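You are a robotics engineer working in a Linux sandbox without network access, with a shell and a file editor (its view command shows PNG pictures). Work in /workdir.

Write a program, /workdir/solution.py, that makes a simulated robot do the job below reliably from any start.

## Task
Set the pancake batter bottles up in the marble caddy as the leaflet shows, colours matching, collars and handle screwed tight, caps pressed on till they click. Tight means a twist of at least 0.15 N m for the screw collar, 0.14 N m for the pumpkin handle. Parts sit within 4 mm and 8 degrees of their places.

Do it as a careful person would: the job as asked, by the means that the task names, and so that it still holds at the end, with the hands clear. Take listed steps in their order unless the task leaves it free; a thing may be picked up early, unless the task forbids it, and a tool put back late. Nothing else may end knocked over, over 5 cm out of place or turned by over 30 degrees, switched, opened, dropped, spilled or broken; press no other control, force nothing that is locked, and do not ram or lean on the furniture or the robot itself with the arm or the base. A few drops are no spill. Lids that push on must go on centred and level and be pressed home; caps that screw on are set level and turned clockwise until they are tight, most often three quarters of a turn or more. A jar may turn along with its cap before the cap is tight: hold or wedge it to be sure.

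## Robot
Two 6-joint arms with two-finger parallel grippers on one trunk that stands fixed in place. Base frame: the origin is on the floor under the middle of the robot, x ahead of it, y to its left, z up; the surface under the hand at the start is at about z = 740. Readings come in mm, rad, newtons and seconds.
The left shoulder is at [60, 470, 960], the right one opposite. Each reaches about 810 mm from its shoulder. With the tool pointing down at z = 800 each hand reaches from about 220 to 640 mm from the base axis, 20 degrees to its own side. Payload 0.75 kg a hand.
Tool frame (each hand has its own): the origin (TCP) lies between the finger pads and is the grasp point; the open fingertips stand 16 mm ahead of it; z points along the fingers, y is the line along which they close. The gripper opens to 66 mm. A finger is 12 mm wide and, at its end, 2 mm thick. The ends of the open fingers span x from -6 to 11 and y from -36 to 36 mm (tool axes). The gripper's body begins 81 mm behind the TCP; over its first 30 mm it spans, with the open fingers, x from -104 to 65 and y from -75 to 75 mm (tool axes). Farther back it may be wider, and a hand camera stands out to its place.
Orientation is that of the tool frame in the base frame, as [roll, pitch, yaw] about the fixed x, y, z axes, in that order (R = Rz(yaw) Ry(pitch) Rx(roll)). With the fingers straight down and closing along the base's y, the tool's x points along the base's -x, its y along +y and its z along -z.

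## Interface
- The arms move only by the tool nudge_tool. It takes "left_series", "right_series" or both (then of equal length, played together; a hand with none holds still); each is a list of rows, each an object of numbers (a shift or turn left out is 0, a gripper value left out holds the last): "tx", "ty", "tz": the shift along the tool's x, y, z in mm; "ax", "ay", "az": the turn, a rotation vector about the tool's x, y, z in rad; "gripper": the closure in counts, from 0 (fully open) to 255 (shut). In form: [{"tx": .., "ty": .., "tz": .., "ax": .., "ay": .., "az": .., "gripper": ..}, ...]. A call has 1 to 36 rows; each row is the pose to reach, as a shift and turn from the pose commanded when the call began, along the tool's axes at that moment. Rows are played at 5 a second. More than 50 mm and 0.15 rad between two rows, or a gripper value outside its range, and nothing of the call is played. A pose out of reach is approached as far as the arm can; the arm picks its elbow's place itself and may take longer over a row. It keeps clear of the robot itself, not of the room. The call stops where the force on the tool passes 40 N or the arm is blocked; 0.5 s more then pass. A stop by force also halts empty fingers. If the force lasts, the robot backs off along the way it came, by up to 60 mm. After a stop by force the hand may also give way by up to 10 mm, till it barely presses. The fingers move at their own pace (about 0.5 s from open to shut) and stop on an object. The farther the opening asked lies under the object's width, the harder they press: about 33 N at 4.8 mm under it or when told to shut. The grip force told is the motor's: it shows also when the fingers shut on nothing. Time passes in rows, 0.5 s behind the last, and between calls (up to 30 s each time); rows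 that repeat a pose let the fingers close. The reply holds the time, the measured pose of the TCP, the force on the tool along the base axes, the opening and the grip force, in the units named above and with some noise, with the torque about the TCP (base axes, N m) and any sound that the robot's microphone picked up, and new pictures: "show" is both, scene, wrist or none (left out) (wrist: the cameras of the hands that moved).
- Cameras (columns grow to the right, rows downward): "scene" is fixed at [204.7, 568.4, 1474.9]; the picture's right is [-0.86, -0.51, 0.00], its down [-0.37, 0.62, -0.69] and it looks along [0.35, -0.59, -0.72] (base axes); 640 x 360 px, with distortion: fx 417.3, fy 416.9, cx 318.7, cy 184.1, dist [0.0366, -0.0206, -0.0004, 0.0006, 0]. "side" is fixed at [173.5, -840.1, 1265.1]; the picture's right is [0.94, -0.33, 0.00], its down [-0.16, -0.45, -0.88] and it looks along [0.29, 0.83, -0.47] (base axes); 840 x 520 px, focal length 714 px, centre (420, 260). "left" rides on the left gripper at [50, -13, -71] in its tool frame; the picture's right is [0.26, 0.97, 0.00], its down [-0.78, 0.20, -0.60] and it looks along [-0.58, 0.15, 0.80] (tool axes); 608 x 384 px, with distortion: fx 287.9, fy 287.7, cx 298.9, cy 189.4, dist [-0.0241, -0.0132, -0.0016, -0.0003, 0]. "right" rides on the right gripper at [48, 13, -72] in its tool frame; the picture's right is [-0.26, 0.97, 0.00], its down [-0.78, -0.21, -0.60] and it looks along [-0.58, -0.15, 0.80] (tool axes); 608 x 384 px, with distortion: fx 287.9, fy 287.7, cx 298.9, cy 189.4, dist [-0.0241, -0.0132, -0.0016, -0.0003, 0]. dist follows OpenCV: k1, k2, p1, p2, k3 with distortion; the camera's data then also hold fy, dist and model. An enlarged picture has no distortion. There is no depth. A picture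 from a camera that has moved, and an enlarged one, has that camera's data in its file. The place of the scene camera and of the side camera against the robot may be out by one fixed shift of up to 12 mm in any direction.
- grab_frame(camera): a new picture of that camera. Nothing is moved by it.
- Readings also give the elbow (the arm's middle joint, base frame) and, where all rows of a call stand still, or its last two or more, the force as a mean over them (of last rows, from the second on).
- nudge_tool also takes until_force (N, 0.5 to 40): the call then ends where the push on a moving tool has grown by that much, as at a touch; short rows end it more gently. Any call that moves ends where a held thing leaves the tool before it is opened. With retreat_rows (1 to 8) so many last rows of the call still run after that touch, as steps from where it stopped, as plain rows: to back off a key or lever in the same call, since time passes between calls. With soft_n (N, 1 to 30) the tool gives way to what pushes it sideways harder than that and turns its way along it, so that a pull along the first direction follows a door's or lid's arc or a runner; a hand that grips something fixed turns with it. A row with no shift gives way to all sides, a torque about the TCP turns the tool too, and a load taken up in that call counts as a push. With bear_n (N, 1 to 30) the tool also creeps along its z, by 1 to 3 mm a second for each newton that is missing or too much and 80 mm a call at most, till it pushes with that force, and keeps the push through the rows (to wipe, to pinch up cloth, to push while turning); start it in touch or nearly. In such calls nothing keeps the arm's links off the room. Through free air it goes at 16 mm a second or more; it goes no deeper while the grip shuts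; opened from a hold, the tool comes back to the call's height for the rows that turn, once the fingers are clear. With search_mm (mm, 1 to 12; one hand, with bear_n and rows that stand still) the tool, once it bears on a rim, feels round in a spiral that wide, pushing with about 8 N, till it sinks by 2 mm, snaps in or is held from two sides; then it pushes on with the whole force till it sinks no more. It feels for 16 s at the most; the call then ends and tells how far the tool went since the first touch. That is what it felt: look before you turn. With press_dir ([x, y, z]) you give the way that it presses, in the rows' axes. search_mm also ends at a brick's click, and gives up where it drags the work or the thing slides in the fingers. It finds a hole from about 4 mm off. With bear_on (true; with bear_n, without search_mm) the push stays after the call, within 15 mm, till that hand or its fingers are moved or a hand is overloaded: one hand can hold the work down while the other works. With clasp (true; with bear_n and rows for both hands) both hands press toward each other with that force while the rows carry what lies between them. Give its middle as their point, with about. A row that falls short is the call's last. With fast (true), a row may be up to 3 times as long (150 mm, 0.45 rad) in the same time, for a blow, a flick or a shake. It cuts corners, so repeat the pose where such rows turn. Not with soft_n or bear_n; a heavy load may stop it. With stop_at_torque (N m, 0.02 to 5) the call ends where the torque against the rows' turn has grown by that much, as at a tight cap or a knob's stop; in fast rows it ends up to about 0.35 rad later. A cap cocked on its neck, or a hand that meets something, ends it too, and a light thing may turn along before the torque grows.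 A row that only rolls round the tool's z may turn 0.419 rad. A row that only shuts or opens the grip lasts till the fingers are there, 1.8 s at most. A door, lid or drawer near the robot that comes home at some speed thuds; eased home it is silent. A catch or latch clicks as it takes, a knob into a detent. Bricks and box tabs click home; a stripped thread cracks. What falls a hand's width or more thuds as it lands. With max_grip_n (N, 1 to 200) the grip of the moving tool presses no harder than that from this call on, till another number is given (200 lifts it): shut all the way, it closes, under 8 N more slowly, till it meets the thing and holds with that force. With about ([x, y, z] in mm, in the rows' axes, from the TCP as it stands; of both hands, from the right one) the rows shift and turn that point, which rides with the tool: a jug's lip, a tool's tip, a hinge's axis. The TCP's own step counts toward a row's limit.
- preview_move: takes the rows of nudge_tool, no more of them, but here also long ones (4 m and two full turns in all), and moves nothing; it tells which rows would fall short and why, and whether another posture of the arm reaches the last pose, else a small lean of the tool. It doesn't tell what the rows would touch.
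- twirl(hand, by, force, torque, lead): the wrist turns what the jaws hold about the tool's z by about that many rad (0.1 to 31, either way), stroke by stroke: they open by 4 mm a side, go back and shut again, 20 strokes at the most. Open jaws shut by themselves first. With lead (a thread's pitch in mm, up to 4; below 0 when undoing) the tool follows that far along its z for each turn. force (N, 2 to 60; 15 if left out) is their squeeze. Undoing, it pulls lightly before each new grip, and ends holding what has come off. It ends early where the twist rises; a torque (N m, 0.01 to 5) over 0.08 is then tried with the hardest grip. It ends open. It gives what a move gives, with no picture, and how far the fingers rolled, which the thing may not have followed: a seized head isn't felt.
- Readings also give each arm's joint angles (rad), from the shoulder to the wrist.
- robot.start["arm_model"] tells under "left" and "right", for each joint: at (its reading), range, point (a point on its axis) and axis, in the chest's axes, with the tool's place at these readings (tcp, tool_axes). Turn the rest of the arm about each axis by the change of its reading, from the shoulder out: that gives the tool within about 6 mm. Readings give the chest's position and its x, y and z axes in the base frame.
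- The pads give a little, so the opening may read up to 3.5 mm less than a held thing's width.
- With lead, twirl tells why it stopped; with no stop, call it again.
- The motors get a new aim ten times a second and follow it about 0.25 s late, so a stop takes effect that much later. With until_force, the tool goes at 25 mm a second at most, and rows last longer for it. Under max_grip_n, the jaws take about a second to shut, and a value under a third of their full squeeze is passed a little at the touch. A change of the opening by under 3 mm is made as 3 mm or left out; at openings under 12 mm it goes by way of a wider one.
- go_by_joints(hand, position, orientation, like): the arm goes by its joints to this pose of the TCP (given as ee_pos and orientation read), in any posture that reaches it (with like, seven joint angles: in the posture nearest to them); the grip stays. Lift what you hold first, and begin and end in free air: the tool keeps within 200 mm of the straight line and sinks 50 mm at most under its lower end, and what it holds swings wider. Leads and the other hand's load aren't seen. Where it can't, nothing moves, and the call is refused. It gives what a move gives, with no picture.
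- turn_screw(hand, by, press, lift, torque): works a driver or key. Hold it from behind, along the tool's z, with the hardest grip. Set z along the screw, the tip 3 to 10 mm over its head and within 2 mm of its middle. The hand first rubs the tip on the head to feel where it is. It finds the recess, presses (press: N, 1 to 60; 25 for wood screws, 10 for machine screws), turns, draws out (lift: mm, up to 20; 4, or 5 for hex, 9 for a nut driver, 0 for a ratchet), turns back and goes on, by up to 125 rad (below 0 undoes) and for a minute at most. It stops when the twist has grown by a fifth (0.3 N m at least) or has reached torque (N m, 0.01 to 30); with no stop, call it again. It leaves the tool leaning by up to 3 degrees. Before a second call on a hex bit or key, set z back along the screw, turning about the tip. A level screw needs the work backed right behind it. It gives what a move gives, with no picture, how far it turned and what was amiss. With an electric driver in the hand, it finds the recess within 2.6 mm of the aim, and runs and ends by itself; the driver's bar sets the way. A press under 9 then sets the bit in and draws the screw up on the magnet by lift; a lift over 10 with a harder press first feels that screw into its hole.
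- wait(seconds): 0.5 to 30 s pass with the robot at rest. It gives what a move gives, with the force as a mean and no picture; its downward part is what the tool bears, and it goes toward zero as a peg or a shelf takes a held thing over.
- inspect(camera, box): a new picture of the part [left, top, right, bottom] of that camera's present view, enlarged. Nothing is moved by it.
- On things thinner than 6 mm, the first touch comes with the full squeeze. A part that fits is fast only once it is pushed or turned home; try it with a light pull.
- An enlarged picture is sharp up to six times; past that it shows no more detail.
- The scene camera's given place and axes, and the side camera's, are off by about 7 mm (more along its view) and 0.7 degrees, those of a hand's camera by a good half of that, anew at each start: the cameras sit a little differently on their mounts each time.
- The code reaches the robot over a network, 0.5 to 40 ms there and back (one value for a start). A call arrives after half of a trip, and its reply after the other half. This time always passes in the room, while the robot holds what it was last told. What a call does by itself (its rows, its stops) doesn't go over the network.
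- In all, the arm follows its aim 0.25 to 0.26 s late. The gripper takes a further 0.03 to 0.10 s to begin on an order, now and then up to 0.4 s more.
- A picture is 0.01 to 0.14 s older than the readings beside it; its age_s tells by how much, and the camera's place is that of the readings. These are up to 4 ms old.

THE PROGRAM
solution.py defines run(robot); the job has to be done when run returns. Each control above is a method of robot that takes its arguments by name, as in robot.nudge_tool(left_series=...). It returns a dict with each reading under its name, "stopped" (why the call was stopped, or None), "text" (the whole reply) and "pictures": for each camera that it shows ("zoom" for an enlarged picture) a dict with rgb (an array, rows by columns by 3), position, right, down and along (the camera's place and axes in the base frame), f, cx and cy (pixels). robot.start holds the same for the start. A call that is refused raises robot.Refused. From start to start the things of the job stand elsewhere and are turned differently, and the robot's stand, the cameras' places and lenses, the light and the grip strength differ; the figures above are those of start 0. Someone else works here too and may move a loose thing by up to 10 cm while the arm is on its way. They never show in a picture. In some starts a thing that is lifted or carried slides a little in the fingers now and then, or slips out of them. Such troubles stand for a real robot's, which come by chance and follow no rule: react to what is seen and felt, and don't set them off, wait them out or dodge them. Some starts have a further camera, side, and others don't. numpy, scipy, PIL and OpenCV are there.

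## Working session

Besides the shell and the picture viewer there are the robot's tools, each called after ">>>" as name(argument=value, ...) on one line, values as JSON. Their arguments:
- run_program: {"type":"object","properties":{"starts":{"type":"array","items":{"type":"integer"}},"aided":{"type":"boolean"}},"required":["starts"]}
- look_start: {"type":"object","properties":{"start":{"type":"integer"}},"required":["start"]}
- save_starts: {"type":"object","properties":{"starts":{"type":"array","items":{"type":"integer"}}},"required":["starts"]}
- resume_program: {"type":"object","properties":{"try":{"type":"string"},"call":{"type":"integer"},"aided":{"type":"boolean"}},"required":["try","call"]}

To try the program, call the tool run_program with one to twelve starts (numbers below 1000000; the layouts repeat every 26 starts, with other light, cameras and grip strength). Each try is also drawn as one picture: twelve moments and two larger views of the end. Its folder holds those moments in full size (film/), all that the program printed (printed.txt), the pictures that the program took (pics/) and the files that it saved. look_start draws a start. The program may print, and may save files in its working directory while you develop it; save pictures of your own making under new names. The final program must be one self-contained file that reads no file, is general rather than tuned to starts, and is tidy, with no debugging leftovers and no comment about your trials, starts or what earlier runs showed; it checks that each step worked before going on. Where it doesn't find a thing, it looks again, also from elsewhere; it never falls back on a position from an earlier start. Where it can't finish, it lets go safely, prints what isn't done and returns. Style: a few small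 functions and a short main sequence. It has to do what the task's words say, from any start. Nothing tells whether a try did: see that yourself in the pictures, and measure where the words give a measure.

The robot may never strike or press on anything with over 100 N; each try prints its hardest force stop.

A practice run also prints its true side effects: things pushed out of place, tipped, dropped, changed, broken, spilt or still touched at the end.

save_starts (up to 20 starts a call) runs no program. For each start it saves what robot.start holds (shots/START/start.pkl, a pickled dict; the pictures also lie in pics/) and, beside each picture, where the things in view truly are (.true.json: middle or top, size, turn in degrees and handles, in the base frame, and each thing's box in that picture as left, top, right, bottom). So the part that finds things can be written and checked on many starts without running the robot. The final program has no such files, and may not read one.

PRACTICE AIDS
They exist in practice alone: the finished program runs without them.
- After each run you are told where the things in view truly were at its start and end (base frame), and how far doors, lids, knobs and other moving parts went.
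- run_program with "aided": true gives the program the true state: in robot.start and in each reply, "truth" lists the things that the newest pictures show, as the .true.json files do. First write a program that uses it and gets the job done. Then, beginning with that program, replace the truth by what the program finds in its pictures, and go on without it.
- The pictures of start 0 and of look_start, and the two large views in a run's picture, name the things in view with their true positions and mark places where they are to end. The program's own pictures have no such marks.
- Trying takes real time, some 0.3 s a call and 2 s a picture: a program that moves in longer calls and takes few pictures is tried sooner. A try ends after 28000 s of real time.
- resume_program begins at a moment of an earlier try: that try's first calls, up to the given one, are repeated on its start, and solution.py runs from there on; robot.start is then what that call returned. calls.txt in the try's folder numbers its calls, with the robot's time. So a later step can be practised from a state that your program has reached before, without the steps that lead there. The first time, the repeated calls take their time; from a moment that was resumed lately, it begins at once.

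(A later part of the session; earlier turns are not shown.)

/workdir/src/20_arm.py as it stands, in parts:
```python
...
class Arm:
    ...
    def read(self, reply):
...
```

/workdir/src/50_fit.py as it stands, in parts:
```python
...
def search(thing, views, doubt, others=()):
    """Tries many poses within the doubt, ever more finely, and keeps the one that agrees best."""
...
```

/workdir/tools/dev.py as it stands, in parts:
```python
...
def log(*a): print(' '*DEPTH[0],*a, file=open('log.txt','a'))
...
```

>>> run_program(starts=[0,1,4,5,6,8,9,11], aided=true)

```text
start 0: the program ran to its end; ended at 1161 s after 626 calls; force stops 0; side effects: none; picture: runs/020_start0/film.png
truly, at the start (base frame, mm): batter bottle middle [351.0, 92.0, 795.0], turned -144.0 degrees; piping nozzle middle [606.0, -236.0, 759.0], turned 133.0 degrees; batter bottle middle [703.0, 204.0, 795.0], turned 6.0 degrees; piping nozzle middle [459.0, -154.0, 759.0], turned -93.0 degrees; batter bottle middle [346.0, -27.0, 795.0], turned -175.0 degrees; piping nozzle middle [456.0, -207.0, 759.0], turned 137.0 degrees; screw collar middle [483.0, -388.0, 750.0], turned -132.0 degrees; nozzle cap middle [582.0, -151.0, 751.0], turned 147.0 degrees; screw collar middle [590.0, -317.0, 750.0], turned -23.0 degrees; nozzle cap middle [647.0, -150.0, 751.0], turned 147.0 degrees; screw collar middle [692.0, -317.0, 750.0], turned 48.0 degrees; nozzle cap middle [504.0, -214.0, 751.0], turned -144.0 degrees; pumpkin handle middle [395.0, 235.0, 755.0], turned -87.0 degrees; marble caddy middle [540.0, -10.0, 765.0], turned -90.0 degrees; leaflet middle [785.0, -51.0, 873.0], turned -91.0 degrees
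truly, at the end (base frame, mm): batter bottle middle [511.0, 40.0, 803.0], turned -92.0 degrees; piping nozzle middle [512.0, -60.0, 869.0], turned 134.0 degrees; batter bottle middle [511.0, -60.0, 803.0], turned -2.0 degrees; piping nozzle middle [598.0, -10.0, 869.0], turned -31.0 degrees; batter bottle middle [598.0, -10.0, 803.0], turned 89.0 degrees; piping nozzle middle [512.0, 40.0, 869.0], turned -149.0 degrees; screw collar middle [511.0, 40.0, 846.0], turned 53.0 degrees; nozzle cap middle [582.0, -151.0, 751.0], turned 147.0 degrees; screw collar middle [511.0, -60.0, 846.0], turned -144.0 degrees; nozzle cap middle [647.0, -150.0, 751.0], turned 147.0 degrees; screw collar middle [692.0, -317.0, 750.0], turned 48.0 degrees; nozzle cap middle [504.0, -214.0, 751.0], turned -144.0 degrees; pumpkin handle middle [395.0, 235.0, 755.0], turned -87.0 degrees; marble caddy middle [540.0, -10.0, 765.0], turned -90.0 degrees; leaflet middle [785.0, -51.0, 873.0], turned -91.0 degrees; handle rest middle [650.0, 290.0, 760.0], turned -90.0 degrees
green collar: the green collar is not where it was
green collar: the green bottle is not where it was
green collar: the green bottle is not where it was
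green collar: the green bottle is not where it was
ailed(f"the {base[0]} is not where it was")
<run_path>.Failed: the green bottle is not where it was

start 1: the program ran to its end; ended at 1977 s after 1233 calls; force stops 0; side effects: pb handle is still touched; pb handle does not stay where it was left; picture: runs/020_start1/film.png
truly, at the start (base frame, mm): batter bottle middle [361.0, 332.0, 795.0], turned 172.0 degrees; piping nozzle middle [421.0, 276.0, 759.0], turned 102.0 degrees; batter bottle middle [510.0, 255.0, 795.0], turned 100.0 degrees; piping nozzle middle [258.0, -83.0, 759.0], turned 39.0 degrees; batter bottle middle [375.0, 62.0, 795.0], turned -166.0 degrees; piping nozzle middle [545.0, -46.0, 759.0], turned -79.0 degrees; screw collar middle [490.0, -210.0, 750.0], turned 153.0 degrees; nozzle cap middle [586.0, -295.0, 751.0], turned -88.0 degrees; screw collar middle [470.0, -98.0, 750.0], turned 39.0 degrees; nozzle cap middle [600.0, -143.0, 751.0], turned -58.0 degrees; screw collar middle [693.0, -198.0, 750.0], turned 154.0 degrees; nozzle cap middle [348.0, -54.0, 751.0], turned -12.0 degrees; pumpkin handle middle [735.0, 413.0, 755.0], turned 43.0 degrees; marble caddy middle [540.0, 90.0, 765.0], turned -90.0 degrees
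truly, at the end (base frame, mm): batter bottle middle [511.0, 140.0, 803.0], turned 90.0 degrees; piping nozzle middle [511.0, 141.0, 869.0], turned 143.0 degrees; batter bottle middle [510.0, 40.0, 803.0], turned 0.0 degrees; piping nozzle middle [511.0, 40.0, 869.0], turned 58.0 degrees; batter bottle middle [598.0, 91.0, 803.0], turned -90.0 degrees; piping nozzle middle [598.0, 91.0, 869.0], turned -27.0 degrees; screw collar middle [511.0, 140.0, 846.0], turned -85.0 degrees; nozzle cap middle [511.0, 141.0, 887.0], turned -28.0 degrees; screw collar middle [510.0, 40.0, 846.0], turned -156.0 degrees; nozzle cap middle [511.0, 40.0, 887.0], turned -15.0 degrees; screw collar middle [598.0, 91.0, 846.0], turned -25.0 degrees; nozzle cap middle [598.0, 91.0, 887.0], turned -14.0 degrees; pumpkin handle middle [394.0, 167.0, 844.0], turned 45.0 degrees; marble caddy middle [540.0, 90.0, 765.0], turned -90.0 degrees; sugar pumpkin middle [430.0, 540.0, 769.0], turned -90.0 degrees; fence biscuit middle [430.0, 622.0, 771.0], turned -90.0 degrees
purple nozzle: the fingers missed the nozzle
 handle: the handle does not go on
 handle: the handle is not to be seen
 handle: the handle is not to be seen
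 handle: out of the right arm's reach
raise Failed(f"out of the {self.name} arm's reach")
<run_path>.Failed: out of the right arm's reach

start 4: the program ran to its end; ended at 1052 s after 592 calls; force stops 0; side effects: none; picture: runs/020_start4/film.png
truly, at the start (base frame, mm): batter bottle middle [760.0, 318.0, 795.0], turned 119.0 degrees; piping nozzle middle [467.0, -241.0, 759.0], turned 90.0 degrees; batter bottle middle [554.0, 164.0, 795.0], turned 49.0 degrees; piping nozzle middle [490.0, -150.0, 759.0], turned -167.0 degrees; batter bottle middle [337.0, 64.0, 795.0], turned -43.0 degrees; piping nozzle middle [701.0, -345.0, 759.0], turned 154.0 degrees; screw collar middle [546.0, -307.0, 750.0], turned 160.0 degrees; nozzle cap middle [566.0, -167.0, 751.0], turned 52.0 degrees; screw collar middle [326.0, -230.0, 750.0], turned -25.0 degrees; nozzle cap middle [433.0, -163.0, 751.0], turned -136.0 degrees; screw collar middle [322.0, -10.0, 750.0], turned -156.0 degrees; nozzle cap middle [584.0, -250.0, 751.0], turned 4.0 degrees; pumpkin handle middle [338.0, 226.0, 755.0], turned 4.0 degrees; marble caddy middle [540.0, -10.0, 765.0], turned -90.0 degrees
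truly, at the end (base frame, mm): batter bottle middle [511.0, 40.0, 803.0], turned 90.0 degrees; piping nozzle middle [511.0, -60.0, 869.0], turned 173.0 degrees; batter bottle middle [511.0, -60.0, 803.0], turned 88.0 degrees; piping nozzle middle [511.0, 40.0, 869.0], turned 150.0 degrees; batter bottle middle [598.0, -10.0, 803.0], turned -90.0 degrees; piping nozzle middle [598.0, -10.0, 869.0], turned 162.0 degrees; screw collar middle [512.0, 40.0, 846.0], turned -7.0 degrees; nozzle cap middle [566.0, -167.0, 751.0], turned 52.0 degrees; screw collar middle [511.0, -60.0, 846.0], turned 95.0 degrees; nozzle cap middle [433.0, -163.0, 751.0], turned -136.0 degrees; screw collar middle [322.0, -10.0, 750.0], turned -156.0 degrees; nozzle cap middle [584.0, -250.0, 751.0], turned 4.0 degrees; pumpkin handle middle [338.0, 226.0, 755.0], turned 4.0 degrees; marble caddy middle [540.0, -10.0, 765.0], turned -90.0 degrees; leaflet middle [798.0, -29.0, 873.0], turned -89.0 degrees; handle rest middle [650.0, 290.0, 760.0], turned -90.0 degrees
green collar: the green bottle is not where it was
green collar: the green bottle is not where it was
green collar: the green bottle is not where it was
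green collar: the green bottle is not where it was
ailed(f"the {base[0]} is not where it was")
<run_path>.Failed: the green bottle is not where it was

start 5: the program ran to its end; ended at 570 s after 313 calls; force stops 0; side effects: none; picture: runs/020_start5/film.png
truly, at the start (base frame, mm): batter bottle middle [472.0, 301.0, 795.0], turned 138.0 degrees; piping nozzle middle [524.0, -129.0, 759.0], turned -73.0 degrees; batter bottle middle [758.0, 290.0, 795.0], turned 9.0 degrees; piping nozzle middle [460.0, -179.0, 759.0], turned -40.0 degrees; batter bottle middle [566.0, 297.0, 795.0], turned -97.0 degrees; piping nozzle middle [303.0, 13.0, 759.0], turned -142.0 degrees; screw collar middle [586.0, -237.0, 750.0], turned 38.0 degrees; nozzle cap middle [503.0, -36.0, 751.0], turned 162.0 degrees; screw collar middle [363.0, -115.0, 750.0], turned 143.0 degrees; nozzle cap middle [586.0, -83.0, 751.0], turned -153.0 degrees; screw collar middle [380.0, 136.0, 750.0], turned -13.0 degrees; nozzle cap middle [480.0, -76.0, 751.0], turned -170.0 degrees; pumpkin handle middle [745.0, 428.0, 755.0], turned -7.0 degrees; marble caddy middle [540.0, 90.0, 765.0], turned -90.0 degrees; sugar pumpkin middle [430.0, 540.0, 769.0], turned -90.0 degrees; handle rest middle [650.0, 390.0, 760.0], turned -90.0 degrees
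truly, at the end (base frame, mm): batter bottle middle [510.0, 140.0, 803.0], turned 180.0 degrees; piping nozzle middle [511.0, 139.0, 869.0], turned -23.0 degrees; batter bottle middle [510.0, 41.0, 803.0], turned 0.0 degrees; piping nozzle middle [598.0, 90.0, 869.0], turned -86.0 degrees; batter bottle middle [598.0, 91.0, 803.0], turned 180.0 degrees; piping nozzle middle [511.0, 40.0, 869.0], turned -168.0 degrees; screw collar middle [586.0, -237.0, 750.0], turned 38.0 degrees; nozzle cap middle [503.0, -36.0, 751.0], turned 162.0 degrees; screw collar middle [363.0, -115.0, 750.0], turned 143.0 degrees; nozzle cap middle [586.0, -83.0, 751.0], turned -153.0 degrees; screw collar middle [380.0, 136.0, 750.0], turned -13.0 degrees; nozzle cap middle [480.0, -76.0, 751.0], turned -170.0 degrees; pumpkin handle middle [745.0, 428.0, 755.0], turned -7.0 degrees; marble caddy middle [540.0, 90.0, 765.0], turned -90.0 degrees
orange collar: no way to bring the orange collar to its place
orange collar: no way to bring the orange collar to its place
orange collar: no way to bring the orange collar to its place
orange collar: no way to bring the orange collar to its place
 bring the {thing} to its place")
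<run_path>.Failed: no way to bring the orange collar to its place

start 6: the program ran to its end; ended at 1939 s after 1084 calls; force stops 0; side effects: none; picture: runs/020_start6/film.png
truly, at the start (base frame, mm): batter bottle middle [514.0, 201.0, 795.0], turned -56.0 degrees; piping nozzle middle [589.0, -159.0, 759.0], turned -3.0 degrees; batter bottle middle [422.0, 141.0, 795.0], turned -61.0 degrees; piping nozzle middle [353.0, -48.0, 759.0], turned 76.0 degrees; batter bottle middle [396.0, 257.0, 795.0], turned 33.0 degrees; piping nozzle middle [541.0, -243.0, 759.0], turned -31.0 degrees; screw collar middle [415.0, -231.0, 750.0], turned -72.0 degrees; nozzle cap middle [724.0, -327.0, 751.0], turned -62.0 degrees; screw collar middle [445.0, -161.0, 750.0], turned 148.0 degrees; nozzle cap middle [608.0, -220.0, 751.0], turned -10.0 degrees; screw collar middle [473.0, -301.0, 750.0], turned 113.0 degrees; nozzle cap middle [288.0, -201.0, 751.0], turned 69.0 degrees; pumpkin handle middle [538.0, 367.0, 766.0], turned 36.0 degrees; marble caddy middle [540.0, -10.0, 765.0], turned -90.0 degrees; sugar pumpkin middle [404.0, 435.0, 769.0], turned -86.0 degrees; handle rest middle [650.0, 290.0, 760.0], turned -90.0 degrees
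truly, at the end (base frame, mm): batter bottle middle [510.0, 40.0, 803.0], turned -90.0 degrees; piping nozzle middle [511.0, 40.0, 869.0], turned -12.0 degrees; batter bottle middle [511.0, -60.0, 803.0], turned -1.0 degrees; piping nozzle middle [598.0, -11.0, 869.0], turned 108.0 degrees; batter bottle middle [598.0, -10.0, 803.0], turned 90.0 degrees; piping nozzle middle [511.0, -60.0, 869.0], turned -7.0 degrees; screw collar middle [510.0, 40.0, 846.0], turned 60.0 degrees; nozzle cap middle [511.0, 40.0, 887.0], turned -37.0 degrees; screw collar middle [511.0, -60.0, 846.0], turned -68.0 degrees; nozzle cap middle [511.0, -60.0, 887.0], turned 4.0 degrees; screw collar middle [598.0, -10.0, 846.0], turned 48.0 degrees; nozzle cap middle [598.0, -11.0, 887.0], turned -42.0 degrees; pumpkin handle middle [218.0, -47.0, 755.0], turned 168.0 degrees; sugar pumpkin middle [404.0, 435.0, 769.0], turned -86.0 degrees; fence biscuit middle [398.0, 517.0, 771.0], turned -86.0 degrees; bat biscuit middle [452.0, 529.0, 781.0], turned -86.0 degrees
green collar: the green bottle is not where it was
green collar: the green bottle is not where it was
green collar: the green bottle is not where it was
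 handle: out of the left arm's reach
 handle: the fingers missed the handle
 handle: the handle is not to be seen
 handle: the fingers missed the handle
   raise Failed(f"the fingers missed the {thing}")
<run_path>.Failed: the fingers missed the handle

start 8: the program ran to its end; ended at 588 s after 355 calls; force stops 0; side effects: none; picture: runs/020_start8/film.png
truly, at the start (base frame, mm): batter bottle middle [374.0, 293.0, 795.0], turned -137.0 degrees; piping nozzle middle [627.0, -150.0, 759.0], turned 8.0 degrees; batter bottle middle [352.0, 30.0, 795.0], turned 139.0 degrees; piping nozzle middle [351.0, -343.0, 759.0], turned 23.0 degrees; batter bottle middle [546.0, 186.0, 795.0], turned 42.0 degrees; piping nozzle middle [433.0, -307.0, 759.0], turned 84.0 degrees; screw collar middle [516.0, -149.0, 750.0], turned 78.0 degrees; nozzle cap middle [358.0, -60.0, 751.0], turned -87.0 degrees; screw collar middle [546.0, -219.0, 750.0], turned 49.0 degrees; nozzle cap middle [699.0, -323.0, 751.0], turned 118.0 degrees; screw collar middle [279.0, -158.0, 750.0], turned 132.0 degrees; nozzle cap middle [643.0, -340.0, 751.0], turned -150.0 degrees; pumpkin handle middle [731.0, 304.0, 755.0], turned -9.0 degrees; marble caddy middle [540.0, -10.0, 765.0], turned -90.0 degrees; sugar pumpkin middle [430.0, 440.0, 769.0], turned -90.0 degrees; leaflet middle [791.0, -46.0, 873.0], turned -88.0 degrees
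truly, at the end (base frame, mm): batter bottle middle [511.0, 41.0, 803.0], turned -90.0 degrees; piping nozzle middle [511.0, 40.0, 869.0], turned 30.0 degrees; batter bottle middle [510.0, -60.0, 803.0], turned 90.0 degrees; piping nozzle middle [510.0, -60.0, 869.0], turned -56.0 degrees; batter bottle middle [598.0, -10.0, 803.0], turned 0.0 degrees; piping nozzle middle [598.0, -10.0, 869.0], turned 167.0 degrees; screw collar middle [516.0, -149.0, 750.0], turned 78.0 degrees; nozzle cap middle [358.0, -60.0, 751.0], turned -87.0 degrees; screw collar middle [546.0, -219.0, 750.0], turned 49.0 degrees; nozzle cap middle [699.0, -323.0, 751.0], turned 118.0 degrees; screw collar middle [279.0, -158.0, 750.0], turned 132.0 degrees; nozzle cap middle [643.0, -340.0, 751.0], turned -150.0 degrees; pumpkin handle middle [731.0, 304.0, 755.0], turned -9.0 degrees; sugar pumpkin middle [430.0, 440.0, 769.0], turned -90.0 degrees; marble caddy middle [540.0, -10.0, 765.0], turned -90.0 degrees; fence biscuit middle [430.0, 522.0, 771.0], turned -90.0 degrees
orange collar: no way to bring the orange collar to its place
orange collar: no way to bring the orange collar to its place
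orange collar: no way to bring the orange collar to its place
orange collar: no way to bring the orange collar to its place
 bring the {thing} to its place")
<run_path>.Failed: no way to bring the orange collar to its place

start 9: the program ran to its end; ended at 2301 s after 1288 calls; force stops 1, the hardest at 45 N; side effects: pb handle is still touched; pb handle does not stay where it was left; picture: runs/020_start9/film.png
truly, at the start (base frame, mm): batter bottle middle [375.0, 276.0, 795.0], turned 98.0 degrees; piping nozzle middle [615.0, -185.0, 759.0], turned -25.0 degrees; batter bottle middle [480.0, 358.0, 795.0], turned 24.0 degrees; piping nozzle middle [433.0, -89.0, 759.0], turned -31.0 degrees; batter bottle middle [389.0, 136.0, 795.0], turned -176.0 degrees; piping nozzle middle [484.0, -93.0, 759.0], turned -6.0 degrees; screw collar middle [291.0, -29.0, 750.0], turned -64.0 degrees; nozzle cap middle [386.0, -171.0, 751.0], turned 36.0 degrees; screw collar middle [318.0, 134.0, 750.0], turned 102.0 degrees; nozzle cap middle [542.0, -222.0, 751.0], turned -140.0 degrees; screw collar middle [565.0, -107.0, 750.0], turned -136.0 degrees; nozzle cap middle [362.0, -129.0, 751.0], turned -160.0 degrees; pumpkin handle middle [575.0, 327.0, 755.0], turned 169.0 degrees; marble caddy middle [540.0, 90.0, 765.0], turned -90.0 degrees; sugar pumpkin middle [430.0, 540.0, 769.0], turned -90.0 degrees
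truly, at the end (base frame, mm): batter bottle middle [511.0, 141.0, 803.0], turned 0.0 degrees; piping nozzle middle [597.0, 90.0, 869.0], turned 69.0 degrees; batter bottle middle [510.0, 40.0, 803.0], turned -90.0 degrees; piping nozzle middle [510.0, 39.0, 869.0], turned 17.0 degrees; batter bottle middle [598.0, 90.0, 803.0], turned -90.0 degrees; piping nozzle middle [511.0, 141.0, 869.0], turned -84.0 degrees; screw collar middle [511.0, 141.0, 846.0], turned 168.0 degrees; nozzle cap middle [511.0, 141.0, 887.0], turned -59.0 degrees; screw collar middle [510.0, 40.0, 846.0], turned 57.0 degrees; nozzle cap middle [510.0, 39.0, 887.0], turned -80.0 degrees; screw collar middle [598.0, 90.0, 846.0], turned -153.0 degrees; nozzle cap middle [597.0, 90.0, 887.0], turned -130.0 degrees; pumpkin handle middle [558.0, 39.0, 991.0], turned -136.0 degrees; marble caddy middle [540.0, 90.0, 765.0], turned -90.0 degrees; leaflet middle [791.0, -37.0, 873.0], turned -91.0 degrees; handle rest middle [665.0, 388.0, 760.0], turned -89.0 degrees
orange nozzle: the fingers missed the nozzle
purple collar: the purple collar does not get tight
purple collar: the purple collar does not get tight
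 handle: the left arm was stopped: stopped in row 3 (left hand): the force on the tool passed its limit at 45 N (the readings are from after the stop); the commanded pose is now the measured one
 handle: the fingers missed the handle
 handle: the handle is not to be seen
 handle: the handle is not to be seen

    raise Failed(f"the {thing} is not to be seen")
<run_path>.Failed: the handle is not to be seen

start 11: the program ran to its end; ended at 1534 s after 845 calls; force stops 0; side effects: none; picture: runs/020_start11/film.png
truly, at the start (base frame, mm): batter bottle middle [614.0, 90.0, 795.0], turned -114.0 degrees; piping nozzle middle [388.0, -25.0, 759.0], turned 124.0 degrees; batter bottle middle [576.0, 305.0, 795.0], turned -102.0 degrees; piping nozzle middle [352.0, -296.0, 759.0], turned 50.0 degrees; batter bottle middle [537.0, 238.0, 795.0], turned -178.0 degrees; piping nozzle middle [675.0, -380.0, 759.0], turned -137.0 degrees; screw collar middle [577.0, -208.0, 750.0], turned -13.0 degrees; nozzle cap middle [404.0, -228.0, 751.0], turned -26.0 degrees; screw collar middle [621.0, -285.0, 750.0], turned 13.0 degrees; nozzle cap middle [539.0, -265.0, 751.0], turned 39.0 degrees; screw collar middle [382.0, -121.0, 750.0], turned -40.0 degrees; nozzle cap middle [671.0, -264.0, 751.0], turned -34.0 degrees; pumpkin handle middle [641.0, 154.0, 755.0], turned -95.0 degrees; marble caddy middle [590.0, -60.0, 765.0], turned -90.0 degrees
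truly, at the end (base frame, mm): batter bottle middle [561.0, -10.0, 803.0], turned -92.0 degrees; piping nozzle middle [561.0, -110.0, 869.0], turned 130.0 degrees; batter bottle middle [561.0, -110.0, 803.0], turned 88.0 degrees; piping nozzle middle [560.0, -10.0, 869.0], turned -5.0 degrees; batter bottle middle [648.0, -60.0, 803.0], turned -1.0 degrees; piping nozzle middle [648.0, -60.0, 869.0], turned -75.0 degrees; screw collar middle [561.0, -10.0, 846.0], turned -119.0 degrees; nozzle cap middle [404.0, -228.0, 751.0], turned -26.0 degrees; screw collar middle [561.0, -110.0, 846.0], turned -152.0 degrees; nozzle cap middle [539.0, -265.0, 751.0], turned 39.0 degrees; screw collar middle [347.0, -128.0, 750.0], turned -67.0 degrees; nozzle cap middle [671.0, -264.0, 751.0], turned -34.0 degrees; pumpkin handle middle [451.0, -81.0, 775.0], turned -14.0 degrees; marble caddy middle [590.0, -60.0, 765.0], turned -90.0 degrees; leaflet middle [837.0, -32.0, 873.0], turned -90.0 degrees; handle rest middle [700.0, 240.0, 760.0], turned -90.0 degrees
orange collar: the left arm was stopped: stopped in row 5 (left hand): the held thing left the tool; the commanded pose is now the measured one
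orange collar: the orange collar is not where it was
orange collar: the orange collar does not go on
green collar: the green bottle is not where it was
green collar: the green bottle is not where it was
green collar: the green bottle is not where it was
green collar: the green bottle is not where it was
ailed(f"the {base[0]} is not where it was")
<run_path>.Failed: the green bottle is not where it was
```

```bash
cd /workdir
cat > tools/lg.sh <<'E'
#!/bin/bash
# lg.sh rundir from-pattern [lines]: condensed log
grep -v "settle" runs/$1/log.txt | awk '/look_again/{la=1} /set_up|withdraw/{la=0} !(la && / fit /)' | awk -v p="$2" '$0~p{on=1} on' | head -${3:-60} | cut -c1-${4:-165}
E
chmod +x tools/lg.sh; for s in 0 4; do tools/lg.sh 020_start$s "screw .*green collar" 70 | grep -v "  screw \[" | head -24; done
```

```text
  screw #444 t765 green collar
   stroke right 15.0 [395.  70.]
   fit green collar 0.57 pivot [ 1.28  1.75 -0.76] turn [ 0. -0. -0.]  v0447_collar
      ! 488 nudge_tool stopped in row 9 (right hand): the torque grew by the amount asked; the commanded pose is now the measured one []
   let_go #526 t975 right green collar
  watch az 106 el 18 far 251
  check #530 t982 right green collar [512. -52. 843.] 96.00
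   FAILED Failed('the green bottle is not where it was')
 withdraw #533 t984
 look_again #537 t994
 set_up #549 t1025 green collar green
  screw #549 t1025 green collar
   stroke right 15.0 [395.  70.]
   fit green collar 0.48 pivot [ 1.42  1.26 -0.99] turn [ 0. -0. -0.]  v0553_collar
      ! 563 nudge_tool stopped in row 3 (right hand): the torque grew by the amount asked; the commanded pose is now the measured one []
   let_go #575 t1069 right green collar
  watch az 106 el 18 far 250
  check #579 t1076 right green collar [511. -51. 843.] 96.00
   FAILED Failed('the green bottle is not where it was')
 withdraw #582 t1077
 look_again #586 t1087
 set_up #598 t1119 green collar green
  screw #598 t1119 green collar
   stroke right 15.0 [395.  70.]
  screw #418 t669 green collar
   stroke right 15.0 [135.  70.]
   fit green collar 0.58 pivot [-0.12  0.05 -0.3 ] turn [ 0. -0. -0.]  v0421_collar
      ! 462 nudge_tool stopped in row 11 (right hand): the torque grew by the amount asked; the commanded pose is now the measured one []
   let_go #466 t814 right green collar
  watch az 82 el 28 far 254
  check #470 t821 right green collar [508. -61. 843.] 96.00
   FAILED Failed('the green bottle is not where it was')
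 withdraw #473 t822
 look_again #477 t832
 set_up #489 t864 green collar green
  screw #489 t864 green collar
   stroke right 15.0 [135.  70.]
   fit green collar 0.44 pivot [ 0.72  0.85 -0.47] turn [ 0. -0.  0.]  v0493_collar
      ! 500 nudge_tool stopped in row 3 (right hand): the torque grew by the amount asked; the commanded pose is now the measured one []
   let_go #504 t889 right green collar
  watch az 81 el 29 far 247
  check #508 t897 right green collar [507. -62. 843.] 96.00
   FAILED Failed('the green bottle is not where it was')
 withdraw #511 t898
 look_again #515 t908
 set_up #527 t940 green collar green
  screw #527 t940 green collar
   stroke right 15.0 [135.  70.]
```

```bash
cd /workdir; ls runs/020_start4/pics | sed -n '/^4[67]/p' | head; grep -E "^47[0-3] " runs/020_start4/texts.txt; grep -h -o " [lr] \[[^]]*\] [0-9.]* n[0-9]*" runs/020_start*/log.txt | awk '{n=substr($NF,2)+0; s=$(NF-1); b=int(n/10)*10; if(b>100)b=100; c[b]++; t[b]+=s} END{for(b in c) print b,c[b],t[b]/c[b]}' | sort -n
```

```text
464_zoom.json
464_zoom.png
470 nudge_tool {'left_series': 19} 
471 wait {'seconds': 0.5} 
472 inspect {'camera': 'right', 'box': [129, 0, 482, 223]} 
473 inspect {'camera': 'left', 'box': [218, 62, 383, 167]} 
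0 69 0
10 19 0
20 25 0
30 35 0.525143
40 112 0.598482
50 103 0.612524
60 151 0.629007
70 47 0.655106
80 17 0.608824
90 13 0.680769
100 175 0.687029
```

```bash
cd /workdir; for s in 0 1 4 6 9 11; do echo "== $s"; awk '/stroke /{printf "\n%s: ", $0} /^ +screw \[/{gsub(/[][]/," "); printf "%d/%d ", $(NF-4)*100, $(NF-3)*100} /torque grew/{printf "STOP "}' runs/020_start$s/log.txt | cut -c1-900 | head -5; echo; done
```

```text
== 0

   stroke left 15.0 [355.  70.]: 8/7 9/4 6/4 3/4 7/7 7/5 0/1 1/0 6/4 5/2 4/4 4/3 7/7 6/4 9/7 5/5 7/6 STOP -17/-12 47/53 41/41 
   stroke right 15.0 [395.  70.]: 7/5 9/6 2/2 6/8 6/8 7/6 8/4 3/3 6/3 -1/5 4/6 6/5 6/6 4/4 5/7 9/11 4/5 STOP -4/0 30/31 20/16 16/13 17/14 16/15 18/16 16/12 17/14 16/16 16/15 20/17 15/12 20/17 21/20 24/20 25/22 23/23 13/9 26/22 
   stroke right 15.0 [395.  70.]: STOP -37/-32 22/20 19/16 15/14 15/13 27/22 28/25 
   stroke right 15.0 [395.  70.]: STOP -23/-17 24/20 25/24 25/23 

== 1

   stroke left 0.0 [70. 70.]: 9/9 4/4 7/7 6/6 5/5 5/5 5/5 8/8 5/5 2/2 4/4 7/7 3/3 9/9 5/5 5/5 3/3 STOP -21/-21 34/34 46/46 
   stroke left 20.0 [370.  70.]: 6/3 6/-5 5/2 6/2 5/-3 3/0 5/0 7/1 2/1 3/0 5/5 4/0 5/1 8/3 6/2 2/-1 3/3 STOP -19/-16 36/39 48/46 
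   stroke left 30.0 [370.  70.]: 6/7 2/-5 7/-2 5/0 2/-4 3/5 8/5 9/2 3/6 3/0 7/5 6/5 7/0 6/7 9/9 3/0 3/5 STOP -6/-1 42/52 43/43 

== 4

   stroke left 20.0 [340.  70.]: 4/3 6/15 6/2 6/2 0/-4 5/1 10/10 5/1 6/4 3/1 6/9 4/4 9/5 4/-1 5/2 5/2 4/1 STOP -20/-14 37/38 56/51 
   stroke right 15.0 [135.  70.]: 1/0 5/4 4/4 5/13 0/0 4/6 9/12 3/5 11/12 7/4 5/9 6/6 1/5 8/5 4/4 5/10 4/6 STOP -16/-10 40/46 38/37 
   stroke right 15.0 [135.  70.]: STOP -43/-36 44/45 48/47 
   stroke right 15.0 [135.  70.]: STOP -44/-42 40/36 49/45 

== 6

   stroke left 20.0 [410.  70.]: 3/0 4/0 2/-1 7/6 9/10 5/7 5/3 1/-1 7/5 6/6 7/6 4/3 6/5 5/3 4/3 2/-1 2/4 STOP -22/-17 49/51 66/63 
   stroke right 15.0 [105.  70.]: 3/3 2/-5 7/4 6/1 4/-2 6/1 7/3 10/7 5/0 8/7 8/13 4/0 4/0 5/0 8/6 3/5 6/2 STOP -22/-19 28/28 38/28 
   stroke right 15.0 [105.  70.]: STOP -52/-44 30/31 39/38 
   stroke right 15.0 [105.  70.]: STOP -6/-3 36/32 45/43 

== 9

   stroke left 0.0 [70. 70.]: 4/4 12/12 7/7 4/4 8/8 9/9 1/1 4/4 8/8 8/8 5/5 3/3 6/6 4/4 8/8 8/8 7/7 STOP -7/-7 28/28 35/35 
   stroke left 15.0 [225.  70.]: 4/0 -3/-1 2/0 7/7 0/0 5/4 11/9 5/3 5/10 5/4 7/4 5/5 5/4 8/9 4/8 2/4 5/12 STOP -2/0 46/50 56/55 
   stroke left 25.0 [205.  60.]: 6/2 5/-1 2/1 5/0 6/5 7/1 6/2 2/2 6/3 7/5 4/-1 6/3 4/0 5/0 5/2 10/4 7/0 6/0 4/0 7/7 STOP -34/-31 17/16 16/14 23/20 19/17 10/6 17/17 19/16 13/7 15/14 9/8 10/8 18/18 18/19 18/13 15/10 17/13 12/5 7/6 22/15 20/20 21/16 20/18 21/14 23/20 22/19 27/21 20/17 20/21 
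   stroke left 25.0 [210.  70.]: STOP -43/-31 19/16 23/20 17/13 15/20 16/13 8/2 17/15 23/15 9/6 13/13 16/11 14/7 14/9 15/13 16/11 18/15 19/15 14/8 18/13 19/19 21/15 19/16 12/6 20/22 19/13 22/21 5/4 15/8 15/8 17/13 16/11 16/14 14/7 18/12 14/9 17/11 22/20 20/15 16/9 17/14 22/19 

== 11

   stroke right 35.0 [370.  65.]: 6/0 3/-6 7/0 3/-7 6/3 8/4 5/-3 3/-3 7/5 7/4 4/-5 5/-5 5/-3 8/4 7/0 7/2 8/1 6/-2 7/-4 STOP -6/2 40/39 56/45 
   stroke right 15.0 [70. 70.]: 8/10 2/2 2/1 2/2 7/8 5/5 4/3 4/5 4/4 2/1 9/10 5/6 4/5 5/5 6/11 5/6 5/8 STOP -4/-1 42/46 62/57 
   stroke right 15.0 [70. 70.]: STOP -7/-6 61/62 70/67 
   stroke right 15.0 [70. 70.]: STOP -6/-3 70/69 71/73 
```

```bash
cd /workdir; tools/lg.sh 020_start9 "screw .*purple collar" 36 130; tools/lg.sh 020_start0 "screw .*green collar" 34 130 | tail -18
```

```text
  screw #650 t1126 purple collar
   stroke left 25.0 [205.  60.]
   fit purple collar 0.50 pivot [-0.05 -0.23 -0.53] turn [ 0. -0. -0.]  v0653_collar
     screw [593.   96.8 864.9] F [-3.8  1.7 -0.3] T [-0.02 -0.11  0.06] 0.02 w 36.1 30.8
     screw [594.6  95.5 866.5] F [-3.5  2.2 -1.8] T [-0.03 -0.15  0.05] -0.01 w 36.5 30.8
     screw [594.4  94.8 869.6] F [-4.4  2.2 -0.3] T [-0.03 -0.04  0.02] 0.01 w 36.5 31.0
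     screw [594.5  94.2 868.7] F [-3.9  1.9 -0.1] T [-0.04 -0.14  0.05] -0.00 w 36.5 31.0
     screw [594.8  94.3 868.1] F [-4.5  1.6 -0.1] T [-0.06 -0.06  0.06] 0.05 w 36.5 30.9
     screw [594.9  95.  867.3] F [-3.3  1.9  0.7] T [ 0.   -0.15  0.07] 0.01 w 36.1 30.7
     screw [594.   93.8 867.9] F [-3.6  2.6 -0.5] T [-0.13 -0.16  0.06] 0.02 w 36.1 31.0
     screw [594.6  94.  867.3] F [-1.   0.3  0.2] T [0.02 0.02 0.02] 0.02 w 36.5 30.7
     screw [594.4  94.1 866. ] F [-3.9  1.8 -0.3] T [-0.07 -0.11  0.06] 0.03 w 36.5 30.8
     screw [594.9  93.5 867.4] F [-4.4  2.9  0.2] T [-0.05 -0.06  0.07] 0.05 w 36.5 31.0
     screw [593.9  93.4 866.4] F [-3.   2.1  0.8] T [-0.1  -0.16  0.04] -0.01 w 36.1 30.7
     screw [594.5  93.9 866.7] F [-3.4  2.7 -0.2] T [-0.02 -0.08  0.06] 0.03 w 36.5 30.9
     screw [594.4  93.7 865.9] F [-3.4  2.2  0.3] T [-0.05 -0.11  0.04] 0.00 w 36.5 31.0
     screw [594.6  94.7 865.3] F [-1.8  0.1  0.2] T [ 0.06 -0.08  0.05] 0.00 w 36.5 31.4
     screw [593.4  93.8 865.5] F [-2.6  2.1 -0.1] T [-0.11 -0.12  0.05] 0.02 w 36.5 31.7
     screw [594.3  94.8 865.3] F [-2.8  2.1  0.3] T [-0.04 -0.16  0.1 ] 0.04 w 36.5 30.9
     screw [594.8  94.4 864.4] F [-3.1  2.2 -0.1] T [-0.07 -0.2   0.07] -0.00 w 36.5 30.5
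     screw [594.2  94.3 863.8] F [-4.2  1.8  0.3] T [-0.1  -0.18  0.06] 0.00 w 36.1 30.0
     screw [594.   93.3 864.2] F [-3.9  2.  -0.3] T [-0.08 -0.13  0.04] 0.00 w 36.1 31.5
     screw [594.2  92.9 864. ] F [-4.1  3.   0.3] T [-0.03 -0.02  0.07] 0.07 w 36.1 30.8
      ! 704 nudge_tool stopped in row 8 (left hand): the torque grew by the amount asked; the commanded pose is now the measured o
     screw [594.5  93.2 862.6] F [ 1.4 -0.9 -1.4] T [-0.01  0.1  -0.34] -0.31 w 36.5 30.6
     screw [594.   95.9 858.9] F [-5.3  3.4  0.4] T [ 0.02 -0.01  0.17] 0.16 w 36.1 28.6
     screw [593.6  96.8 856.6] F [-5.9  4.3 -0.3] T [ 0.1  -0.01  0.16] 0.14 w 36.1 30.7
     screw [593.5  97.6 857.9] F [-5.  3.  0.] T [ 0.   -0.08  0.23] 0.20 w 35.7 27.9
     screw [593.7  97.4 856.5] F [-6.3  3.2 -0.6] T [ 0.03 -0.03  0.19] 0.17 w 35.7 31.3
     screw [593.9  95.9 857.7] F [-4.7  2.6  0.4] T [ 0.01 -0.1   0.1 ] 0.06 w 36.5 29.9
     screw [593.6  97.6 857.4] F [-5.4  4.2 -0.5] T [0.03 0.02 0.17] 0.17 w 35.7 29.0
     screw [593.   98.4 857.3] F [-5.8  3.6 -0.6] T [ 0.06 -0.04  0.19] 0.16 w 35.7 31.0
     screw [593.6  96.4 857.8] F [-3.2  2.1 -0.6] T [ 0.01 -0.15  0.13] 0.07 w 36.5 29.7
     screw [593.5  97.6 857.8] F [-6.5  3.7 -0.9] T [0.05 0.   0.15] 0.14 w 35.7 31.0
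     screw [593.5  97.4 858. ] F [-2.8  1.6  0.6] T [0.08 0.02 0.09] 0.08 w 36.1 31.6
     screw [592.7  98.2 857.2] F [-4.3  3.  -0.9] T [ 0.02 -0.05  0.1 ] 0.08 w 36.1 28.9
     screw [513.2 -52.3 863.3] F [-3.7 -4.1 -0.1] T [0.   0.01 0.04] 0.04 w 37.1 33.2
     screw [514.  -52.2 863.9] F [-3.1 -3.1  0. ] T [-0.08 -0.04  0.05] 0.07 w 36.9 32.9
     screw [514.9 -51.4 863.7] F [-3.8 -4.5 -0.6] T [-0.08  0.03  0.09] 0.11 w 36.0 32.9
     screw [514.5 -51.3 863.4] F [-4.3 -4.1 -0.4] T [-0.05  0.05  0.04] 0.05 w 37.1 33.0
      ! 488 nudge_tool stopped in row 9 (right hand): the torque grew by the amount asked; the commanded pose is now the measured 
     screw [513.2 -50.9 862.7] F [-0.1 -0.7  1.4] T [-0.15 -0.01 -0.04] -0.00 w 37.1 32.9
     screw [513.7 -51.1 858.7] F [-0.7 -1.7 -1.3] T [-0.04  0.09  0.3 ] 0.31 w 35.9 32.6
     screw [508.7 -50.1 858.1] F [-3.8 -3.1 -0.3] T [0.15 0.05 0.2 ] 0.16 w 35.9 29.5
     screw [512.2 -50.2 857.8] F [-2.5 -1.1 -0.8] T [0.12 0.04 0.16] 0.13 w 36.2 30.4
     screw [512.6 -50.6 857.7] F [-1.6 -2.4  0. ] T [ 0.11 -0.02  0.17] 0.14 w 36.4 32.7
     screw [512.4 -50.5 857.5] F [-3.4 -3.7  0.7] T [0.05 0.05 0.16] 0.15 w 36.4 31.3
     screw [511.2 -50.6 857.6] F [-4.1 -3.2 -0.3] T [0.08 0.07 0.18] 0.16 w 36.4 32.7
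     screw [508.5 -50.3 857.4] F [-4.7 -3.6 -0.5] T [0.16 0.06 0.16] 0.12 w 35.9 32.9
     screw [512.4 -50.4 861.1] F [-3.2 -2.8 -2.3] T [0.11 0.03 0.17] 0.14 w 36.4 31.2
     screw [512.5 -50.7 859.5] F [-3.2 -2.9  0.4] T [-0.01  0.    0.16] 0.16 w 36.6 33.2
     screw [512.1 -50.8 857.4] F [ 0.2 -0.6  0.5] T [0.05 0.09 0.16] 0.15 w 36.4 32.4
     screw [512.7 -50.8 857.2] F [-3.2 -3.9  0.1] T [0.1  0.04 0.2 ] 0.17 w 36.4 33.5
     screw [512.3 -50.6 857.4] F [-3.  -2.  -0.6] T [0.12 0.01 0.15] 0.12 w 36.4 32.2
```

```bash
cd /workdir; cat > tmp/sc.py <<'E'
import re,sys,glob,numpy as np
for d in sys.argv[1:]:
    L=open(d+'/log.txt').read().split('\n'); cur=None
    out=[]
    for l in L:
        if ' stroke ' in l: cur=dict(h=l.strip(),rows=[],stop=None); out.append(cur)
        elif 'torque grew' in l and cur and cur['stop'] is None: cur['stop']=len(cur['rows'])
        elif re.match(r' +screw \[',l): cur['rows'].append([float(x) for x in re.findall(r'-?\d+\.?\d*',l)])
    for c in out:
        r=np.array(c['rows']); s=c['stop']
        if s is None or s<3: continue
        ref=r[s-3:s,:3].mean(0)
        print(d[-7:],c['h'],'z',ref[2].round(1),'|',' '.join(f"({x[0]-ref[0]:.0f},{x[1]-ref[1]:.0f},z{x[2]:.0f} w{x[10]:.1f} T{x[8]:.2f})" for x in r[s+1:s+5]))
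E
python3 tmp/sc.py runs/020_start{0,1,4,6,9,11}; tools/lg.sh 020_start1 "saved .*cap_purple" 100 | grep -E "press|!|FAIL|way|set_up" | cut -c1-130
```

```text
_start0 stroke left 15.0 [355.  70.] z 862.7 | (0,1,z860 w36.0 T0.47) (-0,4,z855 w35.9 T0.41)
_start0 stroke right 15.0 [395.  70.] z 863.7 | (-1,1,z859 w35.9 T0.30) (-6,2,z858 w35.9 T0.20) (-2,1,z858 w36.2 T0.16) (-2,1,z858 w36.4 T0.17)
_start1 stroke left 0.0 [70. 70.] z 858.1 | (-1,-0,z858 w36.7 T0.34) (-0,-2,z862 w36.7 T0.46)
_start1 stroke left 20.0 [370.  70.] z 863.4 | (-1,2,z859 w36.7 T0.36) (-0,3,z859 w36.4 T0.48)
_start1 stroke left 30.0 [370.  70.] z 863.5 | (-1,3,z859 w36.0 T0.42) (0,3,z860 w36.1 T0.43)
_start4 stroke left 20.0 [340.  70.] z 862.7 | (-1,2,z858 w37.0 T0.37) (-0,3,z859 w36.1 T0.57)
_start4 stroke right 15.0 [135.  70.] z 864.5 | (-2,-0,z860 w36.4 T0.40) (-4,2,z860 w36.1 T0.38)
_start6 stroke left 20.0 [410.  70.] z 863.5 | (1,3,z859 w36.7 T0.49) (1,1,z858 w35.9 T0.66)
_start6 stroke right 15.0 [105.  70.] z 862.3 | (-3,1,z859 w35.9 T0.29) (-2,1,z856 w36.7 T0.38)
_start9 stroke left 0.0 [70. 70.] z 859.4 | (1,2,z857 w35.7 T0.29) (-0,1,z858 w35.7 T0.35)
_start9 stroke left 15.0 [225.  70.] z 864.0 | (0,4,z859 w36.5 T0.46) (0,4,z861 w35.7 T0.56)
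_start9 stroke left 25.0 [205.  60.] z 864.0 | (-0,2,z859 w36.1 T0.17) (-1,3,z857 w36.1 T0.16) (-1,4,z858 w35.7 T0.23) (-0,4,z856 w35.7 T0.19)
start11 stroke right 35.0 [370.  65.] z 862.5 | (0,0,z857 w37.0 T0.40) (-2,0,z856 w36.3 T0.56)
start11 stroke right 15.0 [70. 70.] z 863.8 | (-3,1,z859 w37.0 T0.42) (-5,2,z855 w36.3 T0.62)
 set_up #707 t1249 purple cap purple
  way [left ease 1.07 slant 30 h 325>325]
  press #765 t1322 left
     press [598.   89.1 876.7] F [ 3.9 -3.8 11.8] T [-0.01 -0.06  0.02] 0.01 w 14.6 23.8
     press [597.3  89.6 876.6] F [ 2.9 -1.  13.7] T [-0.1  -0.1   0.01] 0.03 w 14.6 23.5
      ! 768 nudge_tool None ['heard: snap']
     press [596.4  89.6 875.8] F [ 3.2 -3.3 15.9] T [-0.13 -0.05  0.01] 0.06 w 14.6 24.2
 set_up #775 t1334 green cap green
  way [right ease 1.01 slant 35 h 5>50]
  press #805 t1377 right
     press [511.5  35.7 877.7] F [ 1.4  1.  11.8] T [ 0.08 -0.05 -0.04] -0.05 w 14.6 23.7
      ! 807 nudge_tool None ['heard: snap']
     press [511.5  34.9 876.6] F [ 2.8  2.6 14.3] T [ 0.07 -0.11  0.03] 0.06 w 14.6 24.0
 set_up #814 t1389 orange cap orange
  way [right ease 0.56 slant 55 h 355>55]
  press #842 t1431 right
     press [512.9 135.9 878.3] F [ 0.5  2.6 12.9] T [ 0.19 -0.15  0.03] 0.05 w 15.0 24.2
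      ! 844 nudge_tool None ['heard: snap']
     press [512.6 135.2 877.4] F [ 3.1  2.9 15. ] T [ 0.21 -0.1   0.01] -0.05 w 15.0 23.9
 set_up #851 t1443 handle
  way [left ease 1.10 slant 25 h 340>340]
```

```bash
cd /workdir; cat > tmp/tx.py <<'E'
import re,sys,numpy as np
from scipy.spatial.transform import Rotation as R
d,h,a,b=sys.argv[1],sys.argv[2],int(sys.argv[3]),int(sys.argv[4])
T=re.split(r'\n(?=\d+ (?:nudge_tool|wait|inspect))',open(f'/workdir/runs/{d}/texts.txt').read())
np.set_printoptions(precision=2,suppress=True,linewidth=200)
for t in T:
    n=int(t.split()[0])
    if a<=n<=b and h+'_ee_pos' in t:
        g=lambda k:np.array(eval(re.search(h+'_'+k+r': (.*)',t).group(1)))
        M=R.from_euler('xyz',g('orientation')).as_matrix(); y=M[:,1]
        print(n,re.search(r'time_s: (.*)',t).group(1),t.split('\n')[0].split('{')[1][:40].replace('_series',''),g('ee_pos'),f'h {np.degrees(np.arctan2(y[1],y[0]))-90:.1f} roll {np.degrees(np.arcsin(y[2])):.1f} tilt {np.degrees(np.arccos(-M[2,2])):.1f}','F',g('force'),'T',g('ft_torque'),g('grip_width'),*([np.delete(g('joint angles'),2)] if len(sys.argv)>5 else []))
E
python3 tmp/tx.py 020_start9 left 700 714 q; python3 tmp/tx.py 020_start4 left 370 384 q
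```

```text
700 1256.1 'left': 13, 'stop_at_torque': 0.1 [594.7  88.1 864.4] h -65.4 roll 2.3 tilt 26.6 F [-3.9  2.  -0.3] T [-0.08 -0.13  0.04] 36.1 [ 0.55  0.96  0.74  0.26  1.04 -0.68]
701 1259.1 'left': 11}  [593.4  85.7 865.1] h -6.1 roll -0.1 tilt 27.1 F [-3.6  3.9 -0.8] T [-0.03  0.03 -0.03] 47.1 [ 0.7   0.98  0.71 -0.29  1.07  0.69]
702 1262.8 'left': 13, 'stop_at_torque': 0.1 [594.9  87.7 864.2] h -65.3 roll 2.1 tilt 26.5 F [-4.1  3.   0.3] T [-0.03 -0.02  0.07] 36.1 [ 0.55  0.97  0.73  0.26  1.05 -0.68]
703 1265.7 'left': 11}  [594.7  86.9 863.9] h -6.0 roll -0.4 tilt 27.1 F [-4.1  3.3  0.2] T [-0.02  0.02 -0.03] 47.1 [ 0.7   0.98  0.72 -0.29  1.06  0.69]
704 1267.8 'left': 13, 'stop_at_torque': 0.1 [594.6  86.7 864. ] h -35.2 roll 1.4 tilt 27.7 F [ 1.4 -0.9 -1.4] T [-0.01  0.1  -0.34] 36.5 [ 0.63  0.9   0.88 -0.04  0.89  0.03]
705 1269.6 'left': 5}  [592.5  88.5 859.8] h -49.7 roll 1.4 tilt 26.2 F [-3.8  2.5 -0.1] T [-0.02 -0.02  0.03] 47.1 [ 0.59  0.92  0.84  0.13  0.94 -0.34]
706 1271.7 'left': 7}  [594.8  90.6 859. ] h -65.1 roll 2.0 tilt 25.8 F [-5.3  3.4  0.4] T [ 0.02 -0.01  0.17] 36.1 [ 0.55  0.97  0.73  0.25  1.05 -0.68]
707 1273.6 'left': 5}  [595.9  90.4 856.3] h -50.5 roll 1.7 tilt 26.4 F [ 4.3 -3.4 -1.4] T [-0.03 -0.03 -0.02] 47.1 [ 0.58  0.93  0.84  0.13  0.94 -0.36]
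708 1275.8 'left': 7}  [594.4  91.6 856.7] h -64.8 roll 1.5 tilt 25.7 F [-5.9  4.3 -0.3] T [ 0.1  -0.01  0.16] 36.1 [ 0.55  0.98  0.74  0.25  1.05 -0.67]
709 1277.5 'left': 5}  [594.6  90.4 858.1] h -50.2 roll 1.7 tilt 26.5 F [ 3.6 -1.9 -0.7] T [-0.01  0.02 -0.03] 47.1 [ 0.59  0.92  0.85  0.13  0.93 -0.35]
710 1279.6 'left': 7}  [594.3  92.4 858. ] h -64.8 roll 1.4 tilt 25.5 F [-5.  3.  0.] T [ 0.   -0.08  0.23] 35.7 [ 0.55  0.97  0.74  0.25  1.06 -0.67]
711 1281.3 'left': 5}  [594.5  90.2 856.8] h -50.4 roll 1.4 tilt 26.3 F [ 1.4 -1.  -0.3] T [-0.02  0.02 -0.04] 46.7 [ 0.58  0.92  0.84  0.14  0.93 -0.36]
712 1283.5 'left': 7}  [594.5  92.2 856.6] h -65.0 roll 1.4 tilt 25.4 F [-6.3  3.2 -0.6] T [ 0.03 -0.03  0.19] 35.7 [ 0.55  0.98  0.73  0.25  1.06 -0.67]
713 1285.2 'left': 5}  [594.5  88.6 858.5] h -50.5 roll 1.6 tilt 26.5 F [ 5.2 -2.8 -0.4] T [-0.03  0.05 -0.04] 46.7 [ 0.59  0.92  0.84  0.13  0.94 -0.35]
714 1287.3 'left': 7}  [594.7  90.7 857.8] h -65.1 roll 1.6 tilt 25.6 F [-4.7  2.6  0.4] T [ 0.01 -0.1   0.1 ] 36.5 [ 0.55  0.98  0.72  0.25  1.06 -0.68]
370 607.2 'right': 20}  [513.3  47.8 902.1] h -90.8 roll -1.9 tilt 23.2 F [-0.4  0.3  0.4] T [-0.01  0.   -0.04] 52.1 [ 0.64  0.92  0.68  0.35  1.34 -0.98]
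371 608.2 'seconds': 0.5}  [513.4  47.7 902.5] h -90.8 roll -1.9 tilt 23.3 F [ 0.2  0.1 -0.7] T [-0.02 -0.02 -0.01] 52.1 [ 0.64  0.92  0.68  0.35  1.34 -0.98]
374 613.0 'right': 20}  [513.6  47.3 903.9] h -90.8 roll -1.8 tilt 23.3 F [ 1.  -1.8 -1.6] T [-0.04 -0.01 -0.02] 52.1 [ 0.64  0.92  0.68  0.35  1.34 -0.98]
375 617.2 'left': 16}  [ 330.8  396.2 1003.1] h -20.7 roll -3.7 tilt 11.5 F [ 1.7 -0.4 -0.1] T [ 0.   -0.01  0.01] 66.1 [ 0.2  -0.35  2.14  0.1   1.19 -0.19]
376 622.0 'right': 21}  [ 330.4  396.5 1002.7] h -20.7 roll -3.7 tilt 11.5 F [ 1.7 -0.5  0.1] T [ 0.    0.02 -0.05] 66.1 [ 0.2  -0.35  2.14  0.1   1.19 -0.19]
377 623.0 'seconds': 0.5}  [ 330.3  396.5 1002.7] h -20.7 roll -3.7 tilt 11.4 F [ 2.4 -1.   0.3] T [-0.03  0.04 -0.03] 66.1 [ 0.2  -0.35  2.14  0.1   1.19 -0.19]
379 624.4 'right': 3}  [ 330.4  396.6 1002.7] h -20.7 roll -3.7 tilt 11.4 F [ 1.8 -0.1  0. ] T [ 0.02  0.04 -0.04] 66.1 [ 0.2  -0.35  2.14  0.1   1.19 -0.19]
380 625.3 'right': 2}  [ 330.4  396.6 1002.7] h -20.7 roll -3.7 tilt 11.4 F [ 2.  -0.1  0.2] T [-0.02  0.   -0.05] 66.1 [ 0.2  -0.35  2.14  0.1   1.19 -0.19]
381 626.8 'right': 5}  [ 330.3  396.6 1002.6] h -20.7 roll -3.7 tilt 11.4 F [ 1.1 -0.4  0.7] T [ 0.01 -0.02 -0.03] 66.1 [ 0.2  -0.35  2.14  0.1   1.19 -0.19]
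382 628.2 'right': 1, 'max_grip_n': 200}  [ 330.2  396.7 1002.6] h -20.7 roll -3.7 tilt 11.4 F [0.2 0.1 1. ] T [-0.02 -0.01  0.  ] 66.1 [ 0.2  -0.36  2.14  0.1   1.19 -0.19]
383 629.5 'right': 4}  [ 330.1  396.7 1002.6] h -20.7 roll -3.7 tilt 11.4 F [1.7 0.  0.3] T [-0.01 -0.01 -0.06] 66.1 [ 0.2  -0.36  2.14  0.1   1.19 -0.19]
384 634.6 'right': 22}  [ 329.9  396.8 1002.5] h -20.6 roll -3.7 tilt 11.4 F [-0.3 -0.6 -0.2] T [ 0.    0.03 -0.02] 66.1 [ 0.2  -0.36  2.14  0.1   1.18 -0.19]
```

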